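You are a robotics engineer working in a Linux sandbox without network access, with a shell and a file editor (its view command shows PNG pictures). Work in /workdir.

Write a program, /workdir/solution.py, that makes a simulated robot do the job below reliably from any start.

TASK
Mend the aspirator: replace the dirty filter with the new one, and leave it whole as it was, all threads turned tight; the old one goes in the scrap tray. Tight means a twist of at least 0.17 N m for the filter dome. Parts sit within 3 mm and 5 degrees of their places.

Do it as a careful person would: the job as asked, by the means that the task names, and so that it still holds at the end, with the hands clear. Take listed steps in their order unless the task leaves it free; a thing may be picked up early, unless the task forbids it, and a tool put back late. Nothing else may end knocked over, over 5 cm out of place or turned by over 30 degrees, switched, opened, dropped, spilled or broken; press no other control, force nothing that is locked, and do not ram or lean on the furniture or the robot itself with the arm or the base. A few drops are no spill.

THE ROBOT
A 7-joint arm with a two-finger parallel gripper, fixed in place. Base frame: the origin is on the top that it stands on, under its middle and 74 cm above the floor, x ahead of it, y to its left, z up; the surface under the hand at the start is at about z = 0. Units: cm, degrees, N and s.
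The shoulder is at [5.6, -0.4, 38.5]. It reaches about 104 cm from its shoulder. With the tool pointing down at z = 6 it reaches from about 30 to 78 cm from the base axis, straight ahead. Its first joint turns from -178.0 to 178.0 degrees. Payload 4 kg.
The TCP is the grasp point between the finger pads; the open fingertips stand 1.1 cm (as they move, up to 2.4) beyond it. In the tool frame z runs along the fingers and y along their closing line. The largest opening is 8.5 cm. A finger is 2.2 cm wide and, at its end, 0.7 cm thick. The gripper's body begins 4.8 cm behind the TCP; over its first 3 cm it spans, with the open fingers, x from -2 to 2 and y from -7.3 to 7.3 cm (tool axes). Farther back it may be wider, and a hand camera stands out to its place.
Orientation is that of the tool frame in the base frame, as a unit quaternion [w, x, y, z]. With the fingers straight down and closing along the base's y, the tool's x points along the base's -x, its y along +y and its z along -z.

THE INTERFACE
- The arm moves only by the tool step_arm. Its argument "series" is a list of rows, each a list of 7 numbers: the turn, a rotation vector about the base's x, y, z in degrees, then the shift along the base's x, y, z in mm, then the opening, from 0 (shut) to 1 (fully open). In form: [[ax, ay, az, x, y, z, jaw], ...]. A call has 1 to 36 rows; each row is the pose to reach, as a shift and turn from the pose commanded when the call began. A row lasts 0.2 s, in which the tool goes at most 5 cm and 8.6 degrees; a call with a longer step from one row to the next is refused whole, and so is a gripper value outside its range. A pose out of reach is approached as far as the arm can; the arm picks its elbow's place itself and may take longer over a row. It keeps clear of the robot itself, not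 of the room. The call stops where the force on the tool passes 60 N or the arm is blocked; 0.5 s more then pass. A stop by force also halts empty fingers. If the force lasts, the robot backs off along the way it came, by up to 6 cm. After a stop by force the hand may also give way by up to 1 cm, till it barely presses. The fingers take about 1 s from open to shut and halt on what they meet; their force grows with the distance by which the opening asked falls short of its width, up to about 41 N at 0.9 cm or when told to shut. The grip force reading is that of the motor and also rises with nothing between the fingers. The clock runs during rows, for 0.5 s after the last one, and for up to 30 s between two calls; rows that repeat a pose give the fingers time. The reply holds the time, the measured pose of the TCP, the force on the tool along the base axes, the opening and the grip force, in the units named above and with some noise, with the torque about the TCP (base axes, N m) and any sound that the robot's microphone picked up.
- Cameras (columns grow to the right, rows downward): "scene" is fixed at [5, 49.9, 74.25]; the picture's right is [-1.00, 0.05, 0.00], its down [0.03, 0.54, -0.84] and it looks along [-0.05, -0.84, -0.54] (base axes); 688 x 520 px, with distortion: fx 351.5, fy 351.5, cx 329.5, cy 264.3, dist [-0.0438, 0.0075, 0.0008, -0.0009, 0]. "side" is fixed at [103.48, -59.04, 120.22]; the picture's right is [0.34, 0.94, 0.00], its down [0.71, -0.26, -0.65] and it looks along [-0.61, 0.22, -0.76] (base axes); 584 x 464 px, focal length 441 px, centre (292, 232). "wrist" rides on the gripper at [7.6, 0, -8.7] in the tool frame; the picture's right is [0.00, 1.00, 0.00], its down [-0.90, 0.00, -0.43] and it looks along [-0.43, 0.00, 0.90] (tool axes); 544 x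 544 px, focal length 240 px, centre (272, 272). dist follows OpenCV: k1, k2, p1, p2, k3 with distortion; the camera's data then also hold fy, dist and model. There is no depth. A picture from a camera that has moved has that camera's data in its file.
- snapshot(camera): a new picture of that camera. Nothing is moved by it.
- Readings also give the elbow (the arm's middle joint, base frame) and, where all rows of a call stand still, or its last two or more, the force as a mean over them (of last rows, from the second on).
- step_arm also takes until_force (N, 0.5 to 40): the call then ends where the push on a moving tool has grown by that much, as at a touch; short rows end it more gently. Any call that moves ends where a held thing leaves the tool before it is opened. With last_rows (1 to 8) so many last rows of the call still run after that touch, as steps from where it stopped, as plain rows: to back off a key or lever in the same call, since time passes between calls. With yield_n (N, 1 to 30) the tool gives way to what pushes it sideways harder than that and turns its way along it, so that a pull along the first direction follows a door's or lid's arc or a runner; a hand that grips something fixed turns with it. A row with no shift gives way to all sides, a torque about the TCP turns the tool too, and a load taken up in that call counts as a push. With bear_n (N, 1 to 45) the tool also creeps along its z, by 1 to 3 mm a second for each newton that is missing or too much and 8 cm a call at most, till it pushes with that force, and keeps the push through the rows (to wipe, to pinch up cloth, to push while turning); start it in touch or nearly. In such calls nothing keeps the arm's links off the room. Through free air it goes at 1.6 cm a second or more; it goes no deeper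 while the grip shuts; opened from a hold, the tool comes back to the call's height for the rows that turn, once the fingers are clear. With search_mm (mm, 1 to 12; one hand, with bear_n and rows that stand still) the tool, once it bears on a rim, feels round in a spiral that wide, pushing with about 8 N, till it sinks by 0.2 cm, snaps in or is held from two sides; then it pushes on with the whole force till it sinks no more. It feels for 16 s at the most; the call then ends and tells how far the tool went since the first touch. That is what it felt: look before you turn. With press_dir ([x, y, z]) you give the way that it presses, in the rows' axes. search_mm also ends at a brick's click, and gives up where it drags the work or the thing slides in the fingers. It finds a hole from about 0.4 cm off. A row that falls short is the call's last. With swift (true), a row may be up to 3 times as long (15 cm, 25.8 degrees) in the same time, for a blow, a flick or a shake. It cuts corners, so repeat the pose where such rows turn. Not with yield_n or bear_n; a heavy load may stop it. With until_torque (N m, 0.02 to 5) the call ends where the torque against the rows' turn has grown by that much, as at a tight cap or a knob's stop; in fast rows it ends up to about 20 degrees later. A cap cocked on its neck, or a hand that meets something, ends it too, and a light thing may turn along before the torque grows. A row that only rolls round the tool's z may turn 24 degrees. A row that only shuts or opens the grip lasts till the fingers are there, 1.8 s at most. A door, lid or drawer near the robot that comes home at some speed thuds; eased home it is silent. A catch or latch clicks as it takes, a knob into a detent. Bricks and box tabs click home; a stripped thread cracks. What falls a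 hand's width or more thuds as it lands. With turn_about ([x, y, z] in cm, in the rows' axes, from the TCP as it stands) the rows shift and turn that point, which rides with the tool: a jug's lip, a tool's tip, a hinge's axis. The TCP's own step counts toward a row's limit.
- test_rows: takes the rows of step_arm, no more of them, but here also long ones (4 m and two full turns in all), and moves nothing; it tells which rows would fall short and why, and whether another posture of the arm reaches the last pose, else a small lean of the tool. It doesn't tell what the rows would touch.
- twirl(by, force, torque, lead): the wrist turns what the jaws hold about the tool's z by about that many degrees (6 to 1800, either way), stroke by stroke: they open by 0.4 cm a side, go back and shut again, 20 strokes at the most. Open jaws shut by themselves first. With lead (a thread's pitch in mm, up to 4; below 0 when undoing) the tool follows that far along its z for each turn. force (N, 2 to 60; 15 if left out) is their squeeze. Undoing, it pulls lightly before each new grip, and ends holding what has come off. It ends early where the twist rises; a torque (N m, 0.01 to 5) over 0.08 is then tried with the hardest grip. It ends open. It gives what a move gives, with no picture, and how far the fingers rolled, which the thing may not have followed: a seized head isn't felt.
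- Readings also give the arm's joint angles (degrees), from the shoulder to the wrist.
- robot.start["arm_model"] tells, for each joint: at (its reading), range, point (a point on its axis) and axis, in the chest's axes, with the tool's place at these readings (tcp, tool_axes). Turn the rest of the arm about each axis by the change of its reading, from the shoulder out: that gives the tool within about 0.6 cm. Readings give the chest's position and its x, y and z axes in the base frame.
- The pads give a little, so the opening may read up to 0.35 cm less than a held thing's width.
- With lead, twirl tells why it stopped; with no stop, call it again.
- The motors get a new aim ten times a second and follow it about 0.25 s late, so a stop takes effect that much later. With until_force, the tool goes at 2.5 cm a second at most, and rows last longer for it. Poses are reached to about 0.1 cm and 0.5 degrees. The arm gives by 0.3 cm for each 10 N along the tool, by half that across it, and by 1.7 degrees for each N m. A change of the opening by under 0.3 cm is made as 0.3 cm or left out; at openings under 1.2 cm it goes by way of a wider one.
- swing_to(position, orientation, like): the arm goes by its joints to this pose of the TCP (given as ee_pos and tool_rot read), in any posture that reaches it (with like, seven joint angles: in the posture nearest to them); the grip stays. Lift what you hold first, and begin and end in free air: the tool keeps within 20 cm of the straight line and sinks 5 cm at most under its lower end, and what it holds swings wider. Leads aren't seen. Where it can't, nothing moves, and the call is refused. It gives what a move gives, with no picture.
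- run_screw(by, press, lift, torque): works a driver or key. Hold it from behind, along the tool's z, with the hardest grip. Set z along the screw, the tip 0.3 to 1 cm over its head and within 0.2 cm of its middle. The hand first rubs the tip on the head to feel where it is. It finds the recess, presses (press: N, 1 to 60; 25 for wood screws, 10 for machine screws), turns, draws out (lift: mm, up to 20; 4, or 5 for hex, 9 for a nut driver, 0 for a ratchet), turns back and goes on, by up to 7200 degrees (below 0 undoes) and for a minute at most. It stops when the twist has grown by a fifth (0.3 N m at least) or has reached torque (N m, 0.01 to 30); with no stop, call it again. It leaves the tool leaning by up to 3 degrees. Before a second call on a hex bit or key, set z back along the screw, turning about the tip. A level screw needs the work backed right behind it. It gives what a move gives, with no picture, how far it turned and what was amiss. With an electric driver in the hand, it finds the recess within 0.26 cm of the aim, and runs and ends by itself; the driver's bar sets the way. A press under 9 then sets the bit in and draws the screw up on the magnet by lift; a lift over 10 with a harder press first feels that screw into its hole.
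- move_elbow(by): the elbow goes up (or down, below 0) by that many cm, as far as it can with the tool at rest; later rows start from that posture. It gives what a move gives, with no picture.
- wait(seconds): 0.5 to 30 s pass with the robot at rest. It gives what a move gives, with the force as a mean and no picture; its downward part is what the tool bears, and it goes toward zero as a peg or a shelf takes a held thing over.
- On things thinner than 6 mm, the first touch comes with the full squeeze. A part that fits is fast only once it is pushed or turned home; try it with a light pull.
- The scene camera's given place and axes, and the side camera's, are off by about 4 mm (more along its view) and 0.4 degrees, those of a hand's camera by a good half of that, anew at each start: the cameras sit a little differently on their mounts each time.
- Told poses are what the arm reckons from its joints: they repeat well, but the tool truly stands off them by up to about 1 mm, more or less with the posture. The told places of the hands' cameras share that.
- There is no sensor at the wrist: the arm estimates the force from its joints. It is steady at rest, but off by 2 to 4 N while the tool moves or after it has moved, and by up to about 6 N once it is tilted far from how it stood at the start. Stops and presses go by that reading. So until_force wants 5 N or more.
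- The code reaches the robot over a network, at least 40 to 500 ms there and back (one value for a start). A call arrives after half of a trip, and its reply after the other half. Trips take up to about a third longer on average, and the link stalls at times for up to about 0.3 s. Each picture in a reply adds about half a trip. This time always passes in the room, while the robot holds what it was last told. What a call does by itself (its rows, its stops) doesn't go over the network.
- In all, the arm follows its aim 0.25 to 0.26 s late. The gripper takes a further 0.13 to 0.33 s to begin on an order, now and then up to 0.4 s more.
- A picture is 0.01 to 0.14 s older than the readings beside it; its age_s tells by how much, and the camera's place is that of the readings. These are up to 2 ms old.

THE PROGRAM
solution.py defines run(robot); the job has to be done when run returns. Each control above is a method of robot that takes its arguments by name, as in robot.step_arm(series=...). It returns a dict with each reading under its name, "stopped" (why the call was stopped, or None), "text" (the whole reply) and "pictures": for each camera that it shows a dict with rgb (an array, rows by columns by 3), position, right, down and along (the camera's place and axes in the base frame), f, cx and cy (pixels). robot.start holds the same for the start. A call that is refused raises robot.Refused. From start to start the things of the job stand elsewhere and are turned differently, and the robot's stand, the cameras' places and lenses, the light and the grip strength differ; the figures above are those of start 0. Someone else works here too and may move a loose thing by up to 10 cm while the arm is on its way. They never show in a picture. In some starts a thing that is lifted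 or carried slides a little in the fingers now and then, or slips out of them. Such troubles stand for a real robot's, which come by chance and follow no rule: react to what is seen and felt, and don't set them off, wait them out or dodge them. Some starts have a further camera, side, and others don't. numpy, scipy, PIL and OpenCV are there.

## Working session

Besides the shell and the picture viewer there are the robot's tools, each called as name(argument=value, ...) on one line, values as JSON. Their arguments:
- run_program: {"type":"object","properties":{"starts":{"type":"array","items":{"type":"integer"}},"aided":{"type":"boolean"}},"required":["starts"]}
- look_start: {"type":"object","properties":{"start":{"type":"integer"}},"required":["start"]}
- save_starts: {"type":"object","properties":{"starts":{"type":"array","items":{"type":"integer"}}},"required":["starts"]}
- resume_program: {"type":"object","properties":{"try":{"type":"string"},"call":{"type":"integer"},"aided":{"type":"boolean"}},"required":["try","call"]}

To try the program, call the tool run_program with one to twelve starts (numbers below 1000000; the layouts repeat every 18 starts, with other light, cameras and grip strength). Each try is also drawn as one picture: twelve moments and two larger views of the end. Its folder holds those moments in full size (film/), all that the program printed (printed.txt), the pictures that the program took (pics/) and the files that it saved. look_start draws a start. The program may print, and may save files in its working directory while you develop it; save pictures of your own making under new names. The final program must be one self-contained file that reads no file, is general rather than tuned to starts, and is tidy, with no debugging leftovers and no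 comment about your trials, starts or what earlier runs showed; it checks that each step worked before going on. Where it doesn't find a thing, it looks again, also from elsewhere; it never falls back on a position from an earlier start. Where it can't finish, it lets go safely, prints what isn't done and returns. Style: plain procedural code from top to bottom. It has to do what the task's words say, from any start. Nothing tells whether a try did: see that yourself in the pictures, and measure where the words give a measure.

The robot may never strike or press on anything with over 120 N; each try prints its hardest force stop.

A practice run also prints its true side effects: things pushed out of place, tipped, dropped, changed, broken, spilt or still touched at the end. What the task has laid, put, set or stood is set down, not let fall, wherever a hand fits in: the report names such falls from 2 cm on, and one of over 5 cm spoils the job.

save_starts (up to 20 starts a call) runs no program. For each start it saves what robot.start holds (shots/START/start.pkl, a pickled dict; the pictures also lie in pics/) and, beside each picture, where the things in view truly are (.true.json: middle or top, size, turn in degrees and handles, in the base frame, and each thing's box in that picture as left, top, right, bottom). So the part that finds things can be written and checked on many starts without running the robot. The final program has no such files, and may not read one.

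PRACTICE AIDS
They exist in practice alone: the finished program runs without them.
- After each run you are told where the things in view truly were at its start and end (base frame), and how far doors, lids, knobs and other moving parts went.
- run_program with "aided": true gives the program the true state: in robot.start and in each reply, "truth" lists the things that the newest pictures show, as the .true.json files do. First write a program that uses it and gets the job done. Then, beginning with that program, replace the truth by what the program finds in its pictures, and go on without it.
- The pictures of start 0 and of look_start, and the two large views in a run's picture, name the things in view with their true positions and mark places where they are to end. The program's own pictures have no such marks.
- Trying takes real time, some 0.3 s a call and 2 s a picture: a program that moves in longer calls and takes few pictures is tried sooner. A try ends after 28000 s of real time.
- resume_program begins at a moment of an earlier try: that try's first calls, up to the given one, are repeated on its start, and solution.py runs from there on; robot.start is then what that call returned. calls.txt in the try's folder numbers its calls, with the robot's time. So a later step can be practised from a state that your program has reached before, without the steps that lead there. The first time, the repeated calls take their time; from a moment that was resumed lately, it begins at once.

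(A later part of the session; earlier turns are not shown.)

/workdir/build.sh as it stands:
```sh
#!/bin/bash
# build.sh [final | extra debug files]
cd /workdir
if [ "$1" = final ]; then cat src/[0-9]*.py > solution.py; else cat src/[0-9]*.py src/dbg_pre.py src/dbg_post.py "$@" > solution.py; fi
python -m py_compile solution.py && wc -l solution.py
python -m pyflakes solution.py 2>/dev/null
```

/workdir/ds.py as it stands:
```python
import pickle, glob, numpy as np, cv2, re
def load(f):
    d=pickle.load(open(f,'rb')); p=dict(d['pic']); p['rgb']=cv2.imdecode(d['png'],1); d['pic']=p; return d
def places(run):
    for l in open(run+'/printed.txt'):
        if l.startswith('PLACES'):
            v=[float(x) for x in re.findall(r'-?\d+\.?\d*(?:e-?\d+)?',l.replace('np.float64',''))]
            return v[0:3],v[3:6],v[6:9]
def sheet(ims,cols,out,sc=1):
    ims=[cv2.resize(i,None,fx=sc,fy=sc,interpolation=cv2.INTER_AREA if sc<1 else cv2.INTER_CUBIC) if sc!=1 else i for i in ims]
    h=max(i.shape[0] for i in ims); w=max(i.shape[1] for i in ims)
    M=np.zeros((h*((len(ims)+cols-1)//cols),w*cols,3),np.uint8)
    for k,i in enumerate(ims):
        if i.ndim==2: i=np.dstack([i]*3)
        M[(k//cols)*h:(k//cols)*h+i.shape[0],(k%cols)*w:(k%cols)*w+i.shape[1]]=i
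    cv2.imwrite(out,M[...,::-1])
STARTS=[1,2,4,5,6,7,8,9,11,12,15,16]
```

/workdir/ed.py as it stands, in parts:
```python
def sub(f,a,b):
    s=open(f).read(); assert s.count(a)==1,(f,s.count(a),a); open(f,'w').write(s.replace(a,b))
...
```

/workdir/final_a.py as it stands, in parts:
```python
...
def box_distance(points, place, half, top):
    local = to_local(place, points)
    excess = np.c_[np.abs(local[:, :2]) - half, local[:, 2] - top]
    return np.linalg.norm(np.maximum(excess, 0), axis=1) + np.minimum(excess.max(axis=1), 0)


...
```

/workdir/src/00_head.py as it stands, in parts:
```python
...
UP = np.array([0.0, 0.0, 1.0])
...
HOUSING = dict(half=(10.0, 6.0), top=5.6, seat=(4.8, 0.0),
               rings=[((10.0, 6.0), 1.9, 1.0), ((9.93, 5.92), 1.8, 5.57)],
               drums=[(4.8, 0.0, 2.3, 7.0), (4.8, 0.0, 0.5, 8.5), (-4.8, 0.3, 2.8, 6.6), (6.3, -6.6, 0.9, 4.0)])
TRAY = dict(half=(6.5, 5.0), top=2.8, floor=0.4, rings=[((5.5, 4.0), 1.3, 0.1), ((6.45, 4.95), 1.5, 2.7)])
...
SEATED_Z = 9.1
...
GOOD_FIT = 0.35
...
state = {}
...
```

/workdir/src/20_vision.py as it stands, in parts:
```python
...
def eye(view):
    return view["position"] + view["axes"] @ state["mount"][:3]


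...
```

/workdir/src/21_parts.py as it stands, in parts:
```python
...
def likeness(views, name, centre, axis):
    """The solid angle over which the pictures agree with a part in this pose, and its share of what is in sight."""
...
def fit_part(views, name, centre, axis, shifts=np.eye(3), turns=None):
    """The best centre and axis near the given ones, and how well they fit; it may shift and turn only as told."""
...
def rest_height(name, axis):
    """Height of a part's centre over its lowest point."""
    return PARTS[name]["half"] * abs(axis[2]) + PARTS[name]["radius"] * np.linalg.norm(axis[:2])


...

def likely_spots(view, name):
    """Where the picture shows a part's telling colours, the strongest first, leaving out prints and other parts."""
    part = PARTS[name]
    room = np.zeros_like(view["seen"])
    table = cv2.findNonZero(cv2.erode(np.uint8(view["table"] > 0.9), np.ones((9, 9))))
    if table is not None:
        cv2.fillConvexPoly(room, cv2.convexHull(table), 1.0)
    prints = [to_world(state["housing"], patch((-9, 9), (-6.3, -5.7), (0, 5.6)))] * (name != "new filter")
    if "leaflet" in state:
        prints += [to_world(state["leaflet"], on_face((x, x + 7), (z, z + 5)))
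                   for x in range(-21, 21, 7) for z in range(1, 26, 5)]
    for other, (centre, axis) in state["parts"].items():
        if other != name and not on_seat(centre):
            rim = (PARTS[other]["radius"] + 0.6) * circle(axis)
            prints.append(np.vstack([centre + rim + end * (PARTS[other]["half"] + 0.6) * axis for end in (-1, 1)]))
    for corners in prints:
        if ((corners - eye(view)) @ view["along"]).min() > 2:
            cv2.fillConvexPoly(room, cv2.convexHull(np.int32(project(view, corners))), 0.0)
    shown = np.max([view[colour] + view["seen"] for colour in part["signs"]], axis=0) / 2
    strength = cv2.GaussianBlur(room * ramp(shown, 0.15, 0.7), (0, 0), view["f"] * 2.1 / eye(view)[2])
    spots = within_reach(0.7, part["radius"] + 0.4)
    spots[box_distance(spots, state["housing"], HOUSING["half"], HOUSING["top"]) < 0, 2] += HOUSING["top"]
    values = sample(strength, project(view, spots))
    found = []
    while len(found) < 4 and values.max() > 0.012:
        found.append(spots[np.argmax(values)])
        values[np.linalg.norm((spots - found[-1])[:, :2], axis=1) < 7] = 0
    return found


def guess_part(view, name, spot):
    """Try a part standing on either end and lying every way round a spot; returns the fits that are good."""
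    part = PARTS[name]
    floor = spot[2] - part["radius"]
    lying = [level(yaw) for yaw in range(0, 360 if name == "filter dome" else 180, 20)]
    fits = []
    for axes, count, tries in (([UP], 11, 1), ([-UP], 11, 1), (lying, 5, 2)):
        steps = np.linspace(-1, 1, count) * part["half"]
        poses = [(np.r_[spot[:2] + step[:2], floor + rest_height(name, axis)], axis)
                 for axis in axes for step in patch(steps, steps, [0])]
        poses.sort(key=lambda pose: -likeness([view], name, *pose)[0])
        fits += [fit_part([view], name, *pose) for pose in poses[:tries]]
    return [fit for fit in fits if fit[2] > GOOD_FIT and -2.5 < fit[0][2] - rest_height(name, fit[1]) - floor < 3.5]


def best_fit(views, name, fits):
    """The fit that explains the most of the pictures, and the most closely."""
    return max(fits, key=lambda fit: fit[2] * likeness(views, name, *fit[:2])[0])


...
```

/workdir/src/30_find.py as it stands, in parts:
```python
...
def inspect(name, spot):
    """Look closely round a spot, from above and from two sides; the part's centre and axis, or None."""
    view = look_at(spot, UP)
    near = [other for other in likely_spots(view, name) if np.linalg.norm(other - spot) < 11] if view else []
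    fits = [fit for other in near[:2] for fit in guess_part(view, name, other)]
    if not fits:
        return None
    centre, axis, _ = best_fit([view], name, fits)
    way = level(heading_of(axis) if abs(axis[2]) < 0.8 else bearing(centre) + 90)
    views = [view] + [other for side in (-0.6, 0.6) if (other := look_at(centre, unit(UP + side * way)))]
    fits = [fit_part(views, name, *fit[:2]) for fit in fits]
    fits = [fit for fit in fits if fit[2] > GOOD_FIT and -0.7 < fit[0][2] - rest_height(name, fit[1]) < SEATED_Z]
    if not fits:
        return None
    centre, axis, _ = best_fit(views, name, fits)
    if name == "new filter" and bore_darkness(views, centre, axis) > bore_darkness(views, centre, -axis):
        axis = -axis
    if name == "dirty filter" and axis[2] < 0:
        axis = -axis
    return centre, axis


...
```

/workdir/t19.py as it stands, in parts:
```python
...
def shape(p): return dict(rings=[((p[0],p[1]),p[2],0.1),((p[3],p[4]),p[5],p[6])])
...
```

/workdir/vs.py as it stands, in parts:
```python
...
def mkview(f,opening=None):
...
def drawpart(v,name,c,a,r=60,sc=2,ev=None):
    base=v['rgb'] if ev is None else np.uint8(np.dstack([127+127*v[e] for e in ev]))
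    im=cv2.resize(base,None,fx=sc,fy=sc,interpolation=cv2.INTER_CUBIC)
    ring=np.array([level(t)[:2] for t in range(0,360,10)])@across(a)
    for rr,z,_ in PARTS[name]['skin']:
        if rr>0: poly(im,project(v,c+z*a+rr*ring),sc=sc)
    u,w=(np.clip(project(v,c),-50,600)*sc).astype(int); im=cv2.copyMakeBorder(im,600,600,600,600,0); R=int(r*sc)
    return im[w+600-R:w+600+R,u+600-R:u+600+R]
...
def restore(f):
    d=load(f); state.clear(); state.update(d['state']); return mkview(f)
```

```bash
cd /workdir && cat src/50_job.py; cat t28.py; cat vs.py; cat ev.py
```

```text
# ---------------------------------------------------------------- the job
# Each step tells whether it has worked, and is tried again if not.

def survey():
    """Find the things that stand still, and measure the camera's mount against the housing."""
    shift(np.r_[state["tcp"][:2], max(state["tcp"][2], 40)])
    views = [find_housing()]
    state["parts"].update({"filter dome": (seat(), UP), "dirty filter": (seat(), UP)})
    find_leaflet()
    find_tray()
    for along, spin in ((-4, 0), (4.8, 115), (4.8, 0), (4.8, -115)):
        tcp = to_world(state["housing"], [along, 0, SEATED_Z + 8])
        travel(tcp, tool_axes(bearing(tcp) + spin))
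        views.append(look())
    place, share = fit_outline(views, HOUSING, state["housing"], calibrate=True)
    if share < 0.35 or np.abs(state["mount"]).max() > 1.5:
        state["mount"] = np.zeros(6)
        return False
    move_housing(place)
    return True


def ready_new_filter():
    stand_up("new filter")
    hover("new filter")
    return True


def over_seat(height):
    """Bring the upright hand over the seat and look; returns the picture, or None if the aspirator has moved."""
    travel(seat() + height * UP, tool_axes(bearing(seat())))
    view = look()
    return view if check_housing(view) else None


def unscrew_dome():
    """Turn the dome off its thread and lift it over the filter; tells whether it is then held."""
    name = "filter dome"
    overview(state["housing"])
    state["opening"] = 2 * PARTS[name]["radius"] + 1.8
    if not over_seat(7):
        return False
    reach_for(name, seat() + PARTS[name]["hold"] * UP, state["axes"])
    grip(name)
    for _ in range(3):
        if "come off" in note(state["robot"].twirl(by=-900, force=25, lead=-THREAD_PITCH_MM))["text"]:
            hold(name, state["tcp"] - UP, UP)
            lift(6, limit=12)
            return True
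    set_opening(FULL_OPENING)
    rise(6)
    return False


def park_dome():
    name = "filter dome"
    if state["held"] is None and on_seat(find(name)[0]) and not unscrew_dome():
        return False
    stand_up(name)
    return True


def in_tray(centre):
    return centre[2] < TRAY["top"] + 0.7 and box_distance(centre[None], state["tray"], TRAY["half"], np.inf)[0] < -1.2


def over_tray():
    """Bring the held part over the tray's middle; returns the TCP at which it will rest there."""
    for _ in range(4):
        pose = next(resting_poses(np.r_[state["tray"][:2], TRAY["floor"]], (0, 8, 16, 24, 32, 40), spins()), None)
        if pose is None:
            raise Stuck("the hand cannot get into the scrap tray")
        travel(pose[0] + 9 * UP, pose[1])
        if check_tray(look()):
            return pose[0]
    raise Stuck("the scrap tray is not where it was seen")


def scrap_dirty_filter():
    name = "dirty filter"
    centre, _ = find(name)
    find_tray()
    if in_tray(centre):
        return True
    if on_seat(centre) and not over_seat(8):
        return False
    take(name)
    set_down(over_tray())
    view = look()
    centre, _, fit = fit_part([view], name, *state["parts"][name], np.eye(3)[:2])
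    check_tray(view)
    if fit < GOOD_FIT or not in_tray(centre):
        raise Lost(name)
    return True


def lower_onto_seat(name, home, near_home):
    """Carry a standing part over the seat and feel it onto it; tells whether it went on, still held.

    It is on if it sinks to within home of its seated height, or to within near_home after a search.
    """
    stand_up(name)
    take(name)
    view = over_seat(8)
    if view is None:
        return False
    check_hold(view)
    axes = tool_axes(bearing(seat()))
    above = seat() + 2.2 * UP - axes @ state["in hand"][0]
    shift(above + 4 * UP, axes)
    for search_mm in (4, 7):
        shift(above, axes, step=0.4, until_force=10)
        if not state["reply"]["stopped"]:
            settle(above, axes)
        lower_to_touch(3.0)
        if held_pose()[0][2] < SEATED_Z + home:
            return True
        bear(10, rows=5, search_mm=search_mm)
        if held_pose()[0][2] < SEATED_Z + near_home and on_seat(held_pose()[0]):
            return True
        bear(2)
        lift(2, limit=12)
    lift(5, limit=12)
    put_aside()
    raise Lost(name)


def fit_new_filter():
    name = "new filter"
    if not lower_onto_seat(name, home=0.6, near_home=1.1):
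        return False
    clicked = any(bear(force) for force in (20, 32, 45)) or clicks(shift(state["tcp"] - 0.25 * UP, step=0.05))
    bear(2)
    if not clicked:
        clicked = bool(shift(state["tcp"] + 0.8 * UP, step=0.05, until_force=5)["stopped"])
        clicked |= bear(45)
        bear(2)
    let_go()
    rise(6)
    centre, _, fit = fit_part([look()], name, seat(), UP, np.eye(3)[:2], [])
    if not clicked or fit < GOOD_FIT or np.linalg.norm(centre - seat()) > 0.3:
        raise Lost(name)
    state["parts"][name] = seat(), UP
    return True


def dome_is_tight():
    """Grip the dome and turn it gently; it is tight if it takes the twist within a few degrees."""
    axes = tool_axes(bearing(seat()))
    send(arc(here(), (state["tcp"], axes)))
    width = 2 * PARTS["filter dome"]["radius"]
    gripped = abs(set_opening(width - 1.2)["grip_width"] - width) < 0.45
    turn = [(state["tcp"], tool_axes(bearing(seat()) - angle)) for angle in np.arange(0.5, 15, 0.5)]
    stopped = send(turn, until_torque=TIGHT_NM)["stopped"]
    set_opening(width + 1.8)
    return gripped and "torque" in (stopped or "")


def dome_is_home():
    """Feel the dome's top with shut fingers; a cocked dome stands higher than a seated one."""
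    top = seat() + (PARTS["filter dome"]["half"] + fingertip(0.0)) * UP
    shift(np.r_[state["tcp"][:2], top[2] + 2.5])
    set_opening(0.0)
    shift(top + 1.5 * UP)
    home = lower_to_touch(2.5) and state["tcp"][2] < top[2] + 0.35
    rise(3)
    return home


def screw_dome_on():
    name = "filter dome"
    if not park_dome() or not lower_onto_seat(name, home=1.1, near_home=2.0):
        return False
    state["held"], state["parts"][name] = None, (seat(), UP)
    for _ in range(2):
        reply = note(state["robot"].twirl(by=1400, force=25, lead=THREAD_PITCH_MM, torque=TIGHT_NM))
        if "twist" in (reply["stopped"] or ""):
            break
    set_opening(2 * PARTS[name]["radius"] + 1.8)
    return dome_is_tight() & dome_is_home()


def go_clear():
    set_opening(FULL_OPENING)
    travel(np.r_[state["tcp"][:2], 32], tool_axes(bearing(state["tcp"])))
    return True


def persist(step):
    """Try a step until it has worked; a part that is lost on the way is sought anew."""
    for _ in range(8):
        try:
            if step():
                return
        except Lost as lost:
            state["parts"].pop(lost.args[0], None)
    raise Stuck("it did not work in several tries")


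def give_up():
    """Set down what is held, on a free spot if there is one, and take the hand away."""
    for way in (put_aside, lambda: set_down(state["tcp"] * [1, 1, 0])):
        if state["held"]:
            with contextlib.suppress(Stuck, Lost, state["robot"].Refused):
                way()
    with contextlib.suppress(Stuck, Lost, state["robot"].Refused):
        set_opening(FULL_OPENING)
        rise(max(30 - state["tcp"][2], 0))


def run(robot):
    state.clear()
    state.update(robot=robot, held=None, parts={}, opening=FULL_OPENING, mount=np.zeros(6))
    note(robot.start)
    steps = [(survey, "finding the aspirator and the scrap tray"),
             (ready_new_filter, "standing the new filter ready"),
             (park_dome, "taking the dome off"),
             (scrap_dirty_filter, "putting the dirty filter in the scrap tray"),
             (fit_new_filter, "pressing the new filter on"),
             (screw_dome_on, "screwing the dome tight"),
             (go_clear, "taking the hand clear")]
    for number, (step, _) in enumerate(steps):
        try:
            persist(step)
        except (Stuck, robot.Refused) as trouble:
            give_up()
            print(f"Stopped, as {trouble}. Not done: " + "; ".join(words for _, words in steps[number:]) + ".")
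            return
    print("The new filter is in, the dome is tight and the dirty filter is in the scrap tray.")
# replay every recorded inspection with its own pictures
from vs import *
import vs,pickle,sys,time,collections
G=vars(vs); part=int(sys.argv[1]); groups=[]
for run in sorted(glob.glob('runs/0[12]*')):
    if int(run[5:8])<17 or not glob.glob(run+'/log.txt'): continue
    cur=[]
    for l in open(run+'/log.txt'):
        w=l.split()
        if len(w)>3 and w[1]=='SNAP' and 'inspect' in w[3]: cur.append('%s/snap_%03d.pkl'%(run,int(w[2])))
        if l.startswith('  # inspect ('):
            if len(cur)>=2: groups.append((l.split('(')[1].split(')')[0],cur))
            cur=[]
ok=collections.Counter(); t0=time.time(); print(len(groups))
for name,fs in groups[part::2]:
    v=restore(fs[0]); t=v['truth'].get(name)
    if not t: continue
    c=np.array(t['centre']); views=iter([v]+[mkview(f) for f in fs[1:]]+[None]*2)
    G['look_at']=lambda *a: next(views)
    r=inspect(name,np.r_[v['position'][:2],v['position'][2]-19])
    tilt=r and np.degrees(np.arccos(r[1][2]))
    err=r and (abs(tilt-t['tilt']) if name!='dirty filter' else abs(abs(tilt-90)-abs(t['tilt']-90)))
    if r is None or np.linalg.norm(r[0]-c)>0.5 or err>12: print(fs[0],name,c,t['tilt'],r and (np.round(r[0],1),np.round(r[1],2)))
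    else: ok[name,round(t['tilt']/90)]+=1
print(ok,time.time()-t0)
# offline harness: the program's functions on saved pictures
import numpy as np, glob
from ds import *
exec(''.join(open(f).read() for f in sorted(glob.glob('src/[0-9]*.py'))))
_a=np.radians(25.5); CAM=np.array([[0,1,0],[-np.cos(_a),0,-np.sin(_a)],[-np.sin(_a),0,np.cos(_a)]])
def mkview(f,opening=None):
    d=load(f)
    v={k:np.asarray(val) for k,val in d['pic'].items()}
    st=d.get('state')
    if st: R,tcp=st['axes'],st['tcp']
    else:
        R=Rotation.from_matrix(np.array([v['right'],v['down'],v['along']]).T@CAM).as_matrix(); tcp=v['position']-R@[7.64,-0.06,-8.56]
    if opening is None: opening=d['grip'] or (max(st['opening'],2*PARTS[st['held']]['radius'] if st['held'] else 0) if st else 8.5)
    v=read_colours(dict(v,tcp=tcp,axes=R,opening=opening))
    v['truth']={}
    for t in d['truth'] or []:
        if 'centre' in t: v['truth'][t['name']]=t
    v['d']=d
    return v
def fresh():
    state.clear(); state.update(mount=np.zeros(6),held=None,parts={})
def poly(im,px,col=(255,0,0),closed=True,sc=1):
    cv2.polylines(im,[np.int32(((px+0.5)*sc-0.5)*16)],closed,col,1,cv2.LINE_AA,4)
def drawpart(v,name,c,a,r=60,sc=2,ev=None):
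    base=v['rgb'] if ev is None else np.uint8(np.dstack([127+127*v[e] for e in ev]))
    im=cv2.resize(base,None,fx=sc,fy=sc,interpolation=cv2.INTER_CUBIC)
    ring=np.array([level(t)[:2] for t in range(0,360,10)])@across(a)
    for rr,z,_ in PARTS[name]['skin']:
        if rr>0: poly(im,project(v,c+z*a+rr*ring),sc=sc)
    u,w=(np.clip(project(v,c),-50,600)*sc).astype(int); im=cv2.copyMakeBorder(im,600,600,600,600,0); R=int(r*sc)
    return im[w+600-R:w+600+R,u+600-R:u+600+R]
def calib(s):
    fresh(); run=f'runs/011_start{s}'; H,T,L=places(run)
    vs_=[mkview(f'{run}/snap_00{k}.pkl') for k in (1,3,4,5,6)]
    state['housing'],q=fit_outline(vs_, HOUSING, np.array(H),True); state['leaflet']=np.array(L); state['tray']=np.array(T)
    return vs_
def restore(f):
    d=load(f); state.clear(); state.update(d['state']); return mkview(f)
import sys,re,glob
for run in sys.argv[1:]:
    out=[]
    for l in open(run+'/log.txt'):
        n=l.split()[0]
        pos=re.search(r'ee_pos: \[([^\]]*)\]',l); z=pos and pos.group(1).split(', ')[2]
        if 'RAISED' in l and not l.startswith('  # lower_onto') and not l.startswith('  # unscrew'): out.append(l[4:].strip().replace('RAISED','!'))
        elif 'INJECTED' in l: out.append('DROP')
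        elif '# inspect' in l: out.append('insp'+('None' if 'None' in l else ''))
        elif '-> False' in l: out.append(l.split()[1]+'=F')
        elif 'Traceback' in l or 'REFUSED' in l: out.append(l.strip()[:150])
        elif 'search_mm' in l: out.append('#%s search(%s z%s)'%(n,re.search(r'first touch: \[[^\]]*\]',l).group(0)[13:] if 'first touch' in l else '',z))
        elif 'snap' in l and 'heard' in l: out.append('snap@'+(re.search(r"bear_n': (\d+)",l).group(1) if 'bear_n' in l else l.split()[2][:20]))
        elif 'heard' in l and 'pop' not in l: out.append('#%s %s in %s'%(n,re.search(r'heard: [^|]*',l).group(0)[7:].strip(),l.split()[2].split('<')[1]))
        elif 'twirl' in l: out.append('tw'+re.search(r'rolled: (-?\d+)',l).group(1))
        elif 'lower_to_touch<dome_is_home' in l: out.append('top'+z)
        elif 'lower_to_touch<lower_onto' in l: out.append('t'+z)
        elif 'until_torque' in l: out.append('row'+(re.search(r'stopped in row (\d+)',l) or [0,'-'])[1])
        elif 'stops so far' in l and 'stopped' in l: out.append('#%s STOP'%n)
        elif 'TRUE in hand' in l:
            a,b=[[float(x) for x in m.split()] for m in re.findall(r'\[([^\]]*)\]',l)]
            d=[round(x-y,1) for x,y in zip(a,b)]
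            if max(map(abs,d))>0.3: out.append('slide%s'%d)
    print(run[5:],' '.join(out))
```

```bash
cd /workdir && cat ed.py && python - <<'EOF'
from ed import *
sub('src/30_find.py', '''    fits = [fit_part(views, name, *fit[:2]) for fit in fits]
    fits = [fit for fit in fits if fit[2] > GOOD_FIT and -0.7 < fit[0][2] - rest_height(name, fit[1]) < SEATED_Z]
''', '''    fits = [fit_part(views, name, *fit[:2]) for fit in fits]
    fits = [fit for fit in fits if fit[2] > GOOD_FIT and supported(name, *fit[:2])]
''')
sub('src/21_parts.py', '''def likely_spots(view, name):''', '''def supported(name, centre, axis):
    """Whether a part in this pose rests on the table, the housing or the tray."""
    floors = [0.0] + [top for thing, shape, top in (("housing", HOUSING, SEATED_Z), ("tray", TRAY, TRAY["top"]))
                      if box_distance(centre[None], state[thing], shape["half"], np.inf)[0] < 0.5]
    return -0.7 < centre[2] - rest_height(name, axis) < max(floors) + 0.9


def likely_spots(view, name):''')
EOF
(python t28.py 0 > a.txt & python t28.py 1 > b.txt; wait); cat a.txt b.txt
```

```text
def sub(f,a,b):
    s=open(f).read(); assert s.count(a)==1,(f,s.count(a),a); open(f,'w').write(s.replace(a,b))
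def setfn(f,name,text):
    """replace a top-level function"""
    import re
    s=open(f).read()
    m=re.search(r'^(@[^\n]*\n)?def %s\(.*?(?=^\n\n(?:def |@|# ---|class )|\Z)'%name,s,re.S|re.M)
    assert m,(f,name)
    open(f,'w').write(s[:m.start()]+text.strip('\n')+'\n'+s[m.end():])
123
runs/019_start10/snap_008.pkl new filter [30.5 25.3  2.3] 90 None
runs/020_start6/snap_015.pkl new filter [  4.2 -50.7   7.2] 90 (array([  6. , -52.4,   2.5]), array([ 0.6 , -0.71, -0.36]))
runs/021_start9/snap_050.pkl filter dome [48.8  5.9  3.3] 180 None
runs/021_start9/snap_058.pkl filter dome [48.8  5.9  3.3] 180 None
runs/028_start5014/snap_031.pkl filter dome [41.9 52.6  3.3] 0 (array([41.6, 52.7,  3.9]), array([-0.14, -0.01,  0.99]))
runs/028_start5014/snap_041.pkl filter dome [41.9 52.6  3.3] 0 (array([41.2, 52.5,  3.7]), array([ 0.99,  0.07, -0.08]))
Counter({('new filter', 1): 36, ('filter dome', 1): 6, ('new filter', 0): 5, ('filter dome', 0): 3, ('dirty filter', 0): 3, ('dirty filter', 1): 2, ('filter dome', 2): 1}) 202.08884239196777
123
runs/018_start0/snap_008.pkl new filter [ 70.  -31.7   2.3] 90 None
runs/021_start16/snap_042.pkl filter dome [ 65.1  94.1 -71.4] 90 None
runs/021_start7/snap_041.pkl filter dome [  9.3 -66.2   2.6] 90 (array([  9.6, -66. ,   3.3]), array([-0.8 , -0.57,  0.17]))
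runs/028_start5014/snap_026.pkl filter dome [41.9 52.6  3.3] 0 (array([41.7, 52.7,  3.8]), array([-0.12, -0.03,  0.99]))
runs/028_start5014/snap_036.pkl filter dome [41.9 52.6  3.3] 0 None
runs/028_start5014/snap_046.pkl filter dome [41.9 52.6  3.3] 0 (array([41.7, 52.7,  3.9]), array([-0.1 , -0.02,  0.99]))
Counter({('new filter', 1): 34, ('new filter', 0): 6, ('dirty filter', 1): 5, ('filter dome', 1): 5, ('filter dome', 2): 3, ('filter dome', 0): 1, ('dirty filter', 0): 1}) 200.45831775665283
```

```bash
cd /workdir && cat > t29.py <<'EOF'
from vs import *
import vs,sys
G=vars(vs)
rows=[]
for run,k in (('028_start5014',41),('028_start5014',36),('021_start7',41)):
    fs=['runs/%s/snap_%03d.pkl'%(run,k+i) for i in range(3)]
    v=restore(fs[0]); vv=[v]+[mkview(f) for f in fs[1:]]
    name='filter dome'; t=v['truth'][name]; c=np.array(t['centre'])
    spot=np.r_[v['position'][:2],v['position'][2]-19]
    near=[o for o in likely_spots(v,name) if np.linalg.norm(o-spot)<11]
    fits=[f for o in near[:2] for f in guess_part(v,name,o)]
    print(run,k,'near',np.round(near,1).tolist(), 'true',c,t['tilt'])
    f2=[fit_part(vv,name,*f[:2]) for f in fits]
    for a,b in zip(fits,f2): print(np.round(a[0],1),np.round(a[1],2),round(a[2],2),'->',np.round(b[0],1),np.round(b[1],2),round(b[2],2),round(likeness(vv,name,*b[:2])[0],4))
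    if t['tilt']==0: print('true', likeness(vv,name,c,UP))
    b=best_fit(vv,name,f2)
    rows.append(np.hstack([drawpart(w,name,b[0],b[1],r=65,sc=2) for w in vv]+[drawpart(vv[0],name,b[0],b[1],r=65,sc=2,ev=('teal','glass','white'))]))
cv2.imwrite('a.png',np.vstack(rows)[...,::-1])
EOF
python t29.py
```

```text
028_start5014 41 near [[39.5, 52.1, 3.0], [32.5, 53.5, 8.6]] true [41.9 52.6  3.3] 0
[40.5 52.8  6.2] [ 0.08 -0.21  0.98] 0.55 -> [40.8 52.6  5.9] [ 0.04 -0.02  1.  ] 0.48 1.4428
[41.1 52.4  3.5] [ 0.99  0.06 -0.08] 0.74 -> [41.2 52.5  3.7] [ 0.99  0.07 -0.08] 0.58 1.5534
[41.1 52.5  3.7] [ 0.99  0.06 -0.08] 0.73 -> [41.2 52.5  3.7] [ 0.99  0.08 -0.08] 0.58 1.5526
true (np.float64(1.6064162864273799), np.float64(0.6843144157844522))
028_start5014 36 near [[39.5, 52.1, 3.0], [32.5, 53.5, 8.6]] true [41.9 52.6  3.3] 0
[40.5 52.8  6.1] [ 0.08 -0.19  0.98] 0.57 -> [40.8 52.6  6. ] [ 0.04 -0.02  1.  ] 0.47 1.429
[41.1 52.6  3.5] [ 1.    0.06 -0.07] 0.74 -> [41.2 52.5  3.7] [ 0.99  0.1  -0.03] 0.57 1.5459
[41.2 52.6  3.6] [ 1.    0.06 -0.08] 0.73 -> [41.2 52.5  3.7] [ 0.99  0.1  -0.02] 0.58 1.5454
true (np.float64(1.6126586039457014), np.float64(0.6890804319334222))
021_start7 41 near [[11.5, -64.8, 3.0], [17.1, -59.9, 8.6]] true [  9.3 -66.2   2.6] 90
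[ 10.5 -65.2   6.9] [0.09 0.12 0.99] 0.54 -> [  9.6 -66.    3.3] [-0.8  -0.57  0.17] 0.81 2.0498
[  9.8 -66.    4.3] [-0.75 -0.61  0.25] 0.8 -> [  9.6 -66.    3.3] [-0.8  -0.57  0.17] 0.81 2.0497
[  9.6 -65.9   4.2] [-0.79 -0.56  0.26] 0.81 -> [  9.6 -66.    3.3] [-0.8  -0.57  0.17] 0.81 2.0498
[  9.6 -65.9   4.2] [-0.79 -0.56  0.26] 0.81 -> [  9.6 -66.    3.3] [-0.8  -0.57  0.17] 0.81 2.0496
[ 11.  -64.5   9.6] [0.33 0.36 0.87] 0.36 -> [ 11.7 -64.4   7. ] [0.4  0.33 0.86] 0.44 1.4499
```

View /workdir/a.png

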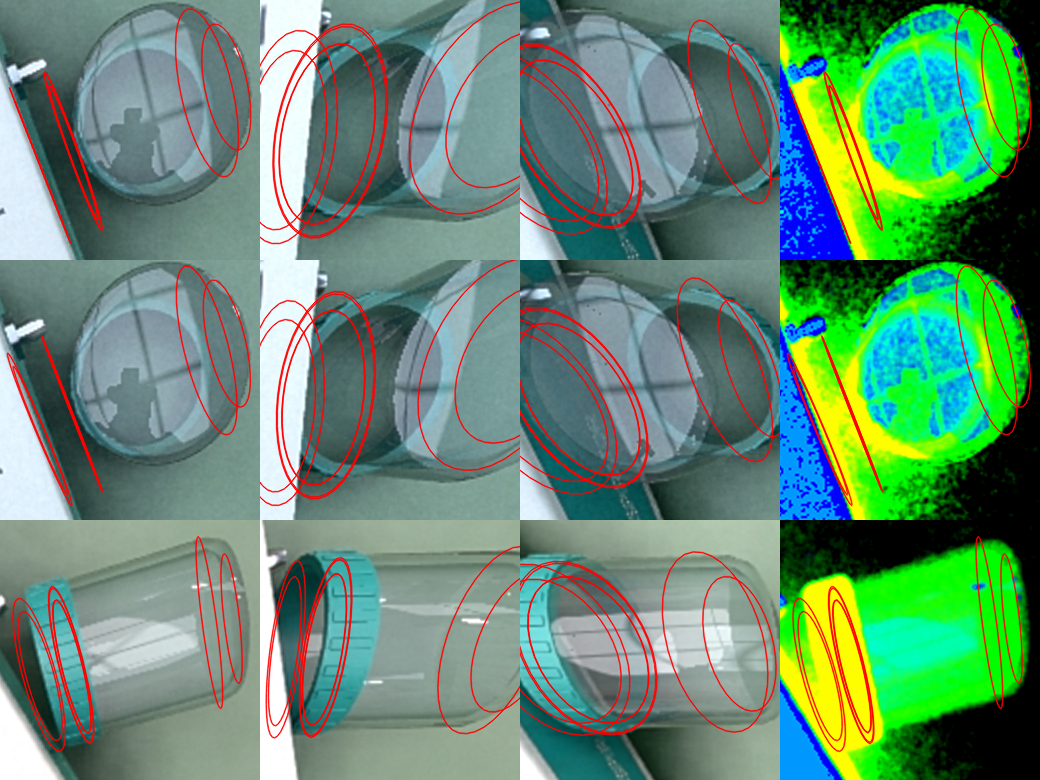

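```bash
cd /workdir && python - <<'EOF'
from ed import *
sub('src/21_parts.py', '''        fits += [fit_part([view], name, *pose) for pose in poses[:tries]]
''', '''        fits += [fit_part([view], name, *pose) for pose in poses[:tries]]
        fits.append(fit_part([view], name, *poses[0], np.eye(3)[:2], []))
''')
EOF
(python t28.py 0 > a.txt & python t28.py 1 > b.txt; wait); cat a.txt b.txt
```

```text
123
runs/019_start10/snap_008.pkl new filter [30.5 25.3  2.3] 90 None
runs/020_start6/snap_015.pkl new filter [  4.2 -50.7   7.2] 90 (array([  6.2, -52.4,   3. ]), array([ 0.67, -0.72, -0.17]))
runs/021_start9/snap_050.pkl filter dome [48.8  5.9  3.3] 180 None
runs/021_start9/snap_058.pkl filter dome [48.8  5.9  3.3] 180 None
runs/028_start5014/snap_031.pkl filter dome [41.9 52.6  3.3] 0 (array([41.7, 52.6,  3.9]), array([-0.11, -0.02,  0.99]))
runs/028_start5014/snap_041.pkl filter dome [41.9 52.6  3.3] 0 (array([41.6, 52.6,  3.8]), array([-0.11, -0.02,  0.99]))
Counter({('new filter', 1): 36, ('filter dome', 1): 6, ('new filter', 0): 5, ('filter dome', 0): 3, ('dirty filter', 0): 3, ('dirty filter', 1): 2, ('filter dome', 2): 1}) 235.49633502960205
123
runs/021_start16/snap_042.pkl filter dome [ 65.1  94.1 -71.4] 90 None
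runs/021_start7/snap_041.pkl filter dome [  9.3 -66.2   2.6] 90 (array([  9.6, -66. ,   3.3]), array([-0.8 , -0.57,  0.17]))
runs/028_start5014/snap_026.pkl filter dome [41.9 52.6  3.3] 0 (array([41.7, 52.7,  3.8]), array([-0.12, -0.03,  0.99]))
runs/028_start5014/snap_036.pkl filter dome [41.9 52.6  3.3] 0 (array([41.7, 52.6,  3.8]), array([-0.11, -0.02,  0.99]))
runs/028_start5014/snap_046.pkl filter dome [41.9 52.6  3.3] 0 (array([41.7, 52.7,  3.9]), array([-0.1 , -0.02,  0.99]))
Counter({('new filter', 1): 35, ('new filter', 0): 6, ('dirty filter', 1): 5, ('filter dome', 1): 5, ('filter dome', 2): 3, ('filter dome', 0): 1, ('dirty filter', 0): 1}) 238.05219912528992
```

```bash
cd /workdir && cat src/dbg_drop2.py src/dbg_drop.py src/dbg_pre.py src/dbg_post.py; ./build.sh final; python lint.py; cp solution.py final_b_untested.py; ls runs | tail -5
```

```text
import sys as _sys, os as _os
_send = send
_rng = np.random.default_rng(int.from_bytes(_os.urandom(4), 'little'))
_drops = {}
def send(poses, **options):
    name = state['held']
    who = _sys._getframe(2).f_code.co_name
    key = (name, who)
    if name and who in ('lift', 'lower_onto_seat') and on_seat(state['tcp']) and len(poses) > 7 and not _drops.get(key) and _rng.random() < 0.85:
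        _drops[key] = 1
        k = int(_rng.integers(2, len(poses) - 3))
        tcp, axes = here()
        rows = [[*Rotation.from_matrix(a @ axes.T).as_rotvec(degrees=True), *(10 * (p - tcp)), state['opening'] / 8.5 + (0.3 if i >= k - 2 else 0)] for i, (p, a) in enumerate(poses[:k + 1])]
        log('  # INJECTED DROP', name, who, k, len(poses))
        state['robot'].step_arm(series=np.round(rows, 4).tolist())
        state['robot'].step_arm(series=[[0, 0, 0, 0, 0, 10 * z, state['opening'] / 8.5 + 0.3] for z in (2, 4, 6, 7)])
        return note(state['robot'].step_arm(series=[[0, 0, 0, 0, 0, 0, state['opening'] / 8.5]] * 3))
    return _send(poses, **options)

import sys as _sys, os as _os
_send = send
_rng = np.random.default_rng(int.from_bytes(_os.urandom(4), 'little'))
_drops = {}
def send(poses, **options):
    name = state['held']
    if name and _sys._getframe(1).f_code.co_name == 'travel' and len(poses) > 3 and _drops.get(name, 0) < {'new filter': 2, 'dirty filter': 1, 'filter dome': 2}[name] and _rng.random() < (0.9 if name == 'dirty filter' else 0.55):
        _drops[name] = _drops.get(name, 0) + 1
        k = int(_rng.integers(0, len(poses)))
        if k > 30: k = 30
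        tcp, axes = here()
        rows = [[*Rotation.from_matrix(a @ axes.T).as_rotvec(degrees=True), *(10 * (p - tcp)), state['opening'] / 8.5 + (0.3 if i >= k - 2 else 0)] for i, (p, a) in enumerate(poses[:k + 3])]
        log('  # INJECTED DROP', name, k, len(poses))
        state['robot'].step_arm(series=np.round(rows, 4).tolist())
        return note(state['robot'].step_arm(series=[[0, 0, 0, 0, 0, 0, state['opening'] / 8.5]] * 3))
    return _send(poses, **options)

_LOG = open('log.txt', 'w')
def log(*a):
    print(*a, file=_LOG, flush=True)
def brief(r):
    return ' | '.join(l for l in r['text'].split('\n') if not l.startswith(('chest', 'elbow', 'joints allow', 'tool_rot')))
class Spy:
    def __init__(self, robot):
        self.r = robot; self.start = robot.start; self.Refused = robot.Refused; self.n = 0; self.k = 0
    def __getattr__(self, name):
        f = getattr(self.r, name)
        def g(**kw):
            import inspect as _insp
            who = '<'.join(s.function for s in _insp.stack(0)[1:8] if s.function not in ('send', 'note', 'g', 'run', '_run_code', '_run_module_as_main', 'run_path', '<module>', '<listcomp>', '_run', '<lambda>'))
            self.n += 1
            try:
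                r = f(**kw)
            except Exception as e:
                log(self.n, name, who, 'REFUSED', e); raise
            opts = {k: v for k, v in kw.items() if k != 'series'}
            if name == 'snapshot':
                self.k += 1
                pic = r['pictures'][kw['camera']]
                import pickle
                with open('snap_%03d.pkl' % self.k, 'wb') as fh:
                    pickle.dump(dict(pic={k: v for k, v in pic.items() if k != 'rgb'}, png=cv2.imencode('.png', pic['rgb'])[1], who=who, truth=r.get('truth'), cam=kw['camera'], ee=r.get('ee_pos'), rot=r.get('tool_rot'), grip=state['reply']['grip_width'], held=state.get('held'), call=self.n, state={k: v for k, v in state.items() if k not in ('robot', 'reply', 'overview')}), fh)
                log(self.n, 'SNAP', self.k, who, [(t['name'][:7], t.get('centre'), t['yaw'], t.get('tilt')) for t in r.get('truth', []) if t['name'] in ('aspirator', 'new filter', 'dirty filter', 'filter dome')])
                for t in r.get('truth') or []:
                    if t['name'] == state.get('held'):
                        log('  # TRUE in hand', np.round(state['axes'].T @ (np.array(t['centre']) - state['tcp']), 2), 'tilt', t.get('tilt'), 'believed', np.round(state['in hand'][0], 2), 'lean', round(tool_angles(state['axes'])[1]))
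            else:
                log(self.n, name, who, len(kw.get('series', [])), opts or '', brief(r))
            return r
        return g

def _fmt(x):
    if isinstance(x, dict): return 'view' if 'rgb' in x else '{..}'
    if isinstance(x, np.ndarray): return str(np.round(x, 2).tolist()) if x.size <= 6 else 'arr'
    if isinstance(x, (tuple, list)): return '(' + ', '.join(_fmt(y) for y in x[:6]) + ')'
    if isinstance(x, (float, np.floating)): return '%.2f' % x
    return getattr(x, '__name__', str(x))
def _trace(name, args=True):
    f = globals()[name]
    def g(*a, **k):
        try:
            r = f(*a, **k)
        except Exception as e:
            log('  #', name, 'RAISED', type(e).__name__, e); raise
        log('  #', name, _fmt([x for x in a if isinstance(x, str)]), '->', _fmt(r), _fmt(state['mount']) if k.get('calibrate') else '')
        return r
    g.__name__ = name
    globals()[name] = g
for _n in ('spot_housing fit_outline spot_tray check_tray spot_leaflet likely_spots guess_part inspect bore_darkness aside_pose '
           'survey ready_new_filter unscrew_dome park_dome scrap_dirty_filter lower_onto_seat fit_new_filter dome_is_tight dome_is_home screw_dome_on').split():
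    _trace(_n)
_fit_part = fit_part
def fit_part(*a, **k):
    import sys
    r = _fit_part(*a, **k)
    if sys._getframe(1).f_code.co_name not in ('<genexpr>', '<listcomp>', 'guess_part', 'sight_in_hand'): log('  # fit_part', sys._getframe(1).f_code.co_name, a[1], _fmt(r))
    return r
_run = run
def run(robot):
    try:
        _run(Spy(robot))
    except Exception:
        import traceback; log(traceback.format_exc()); raise
1259 solution.py
undefined set()
long lines []
028_start5019
028_start5029
028_start5030
028_start5032
028_start5034
```

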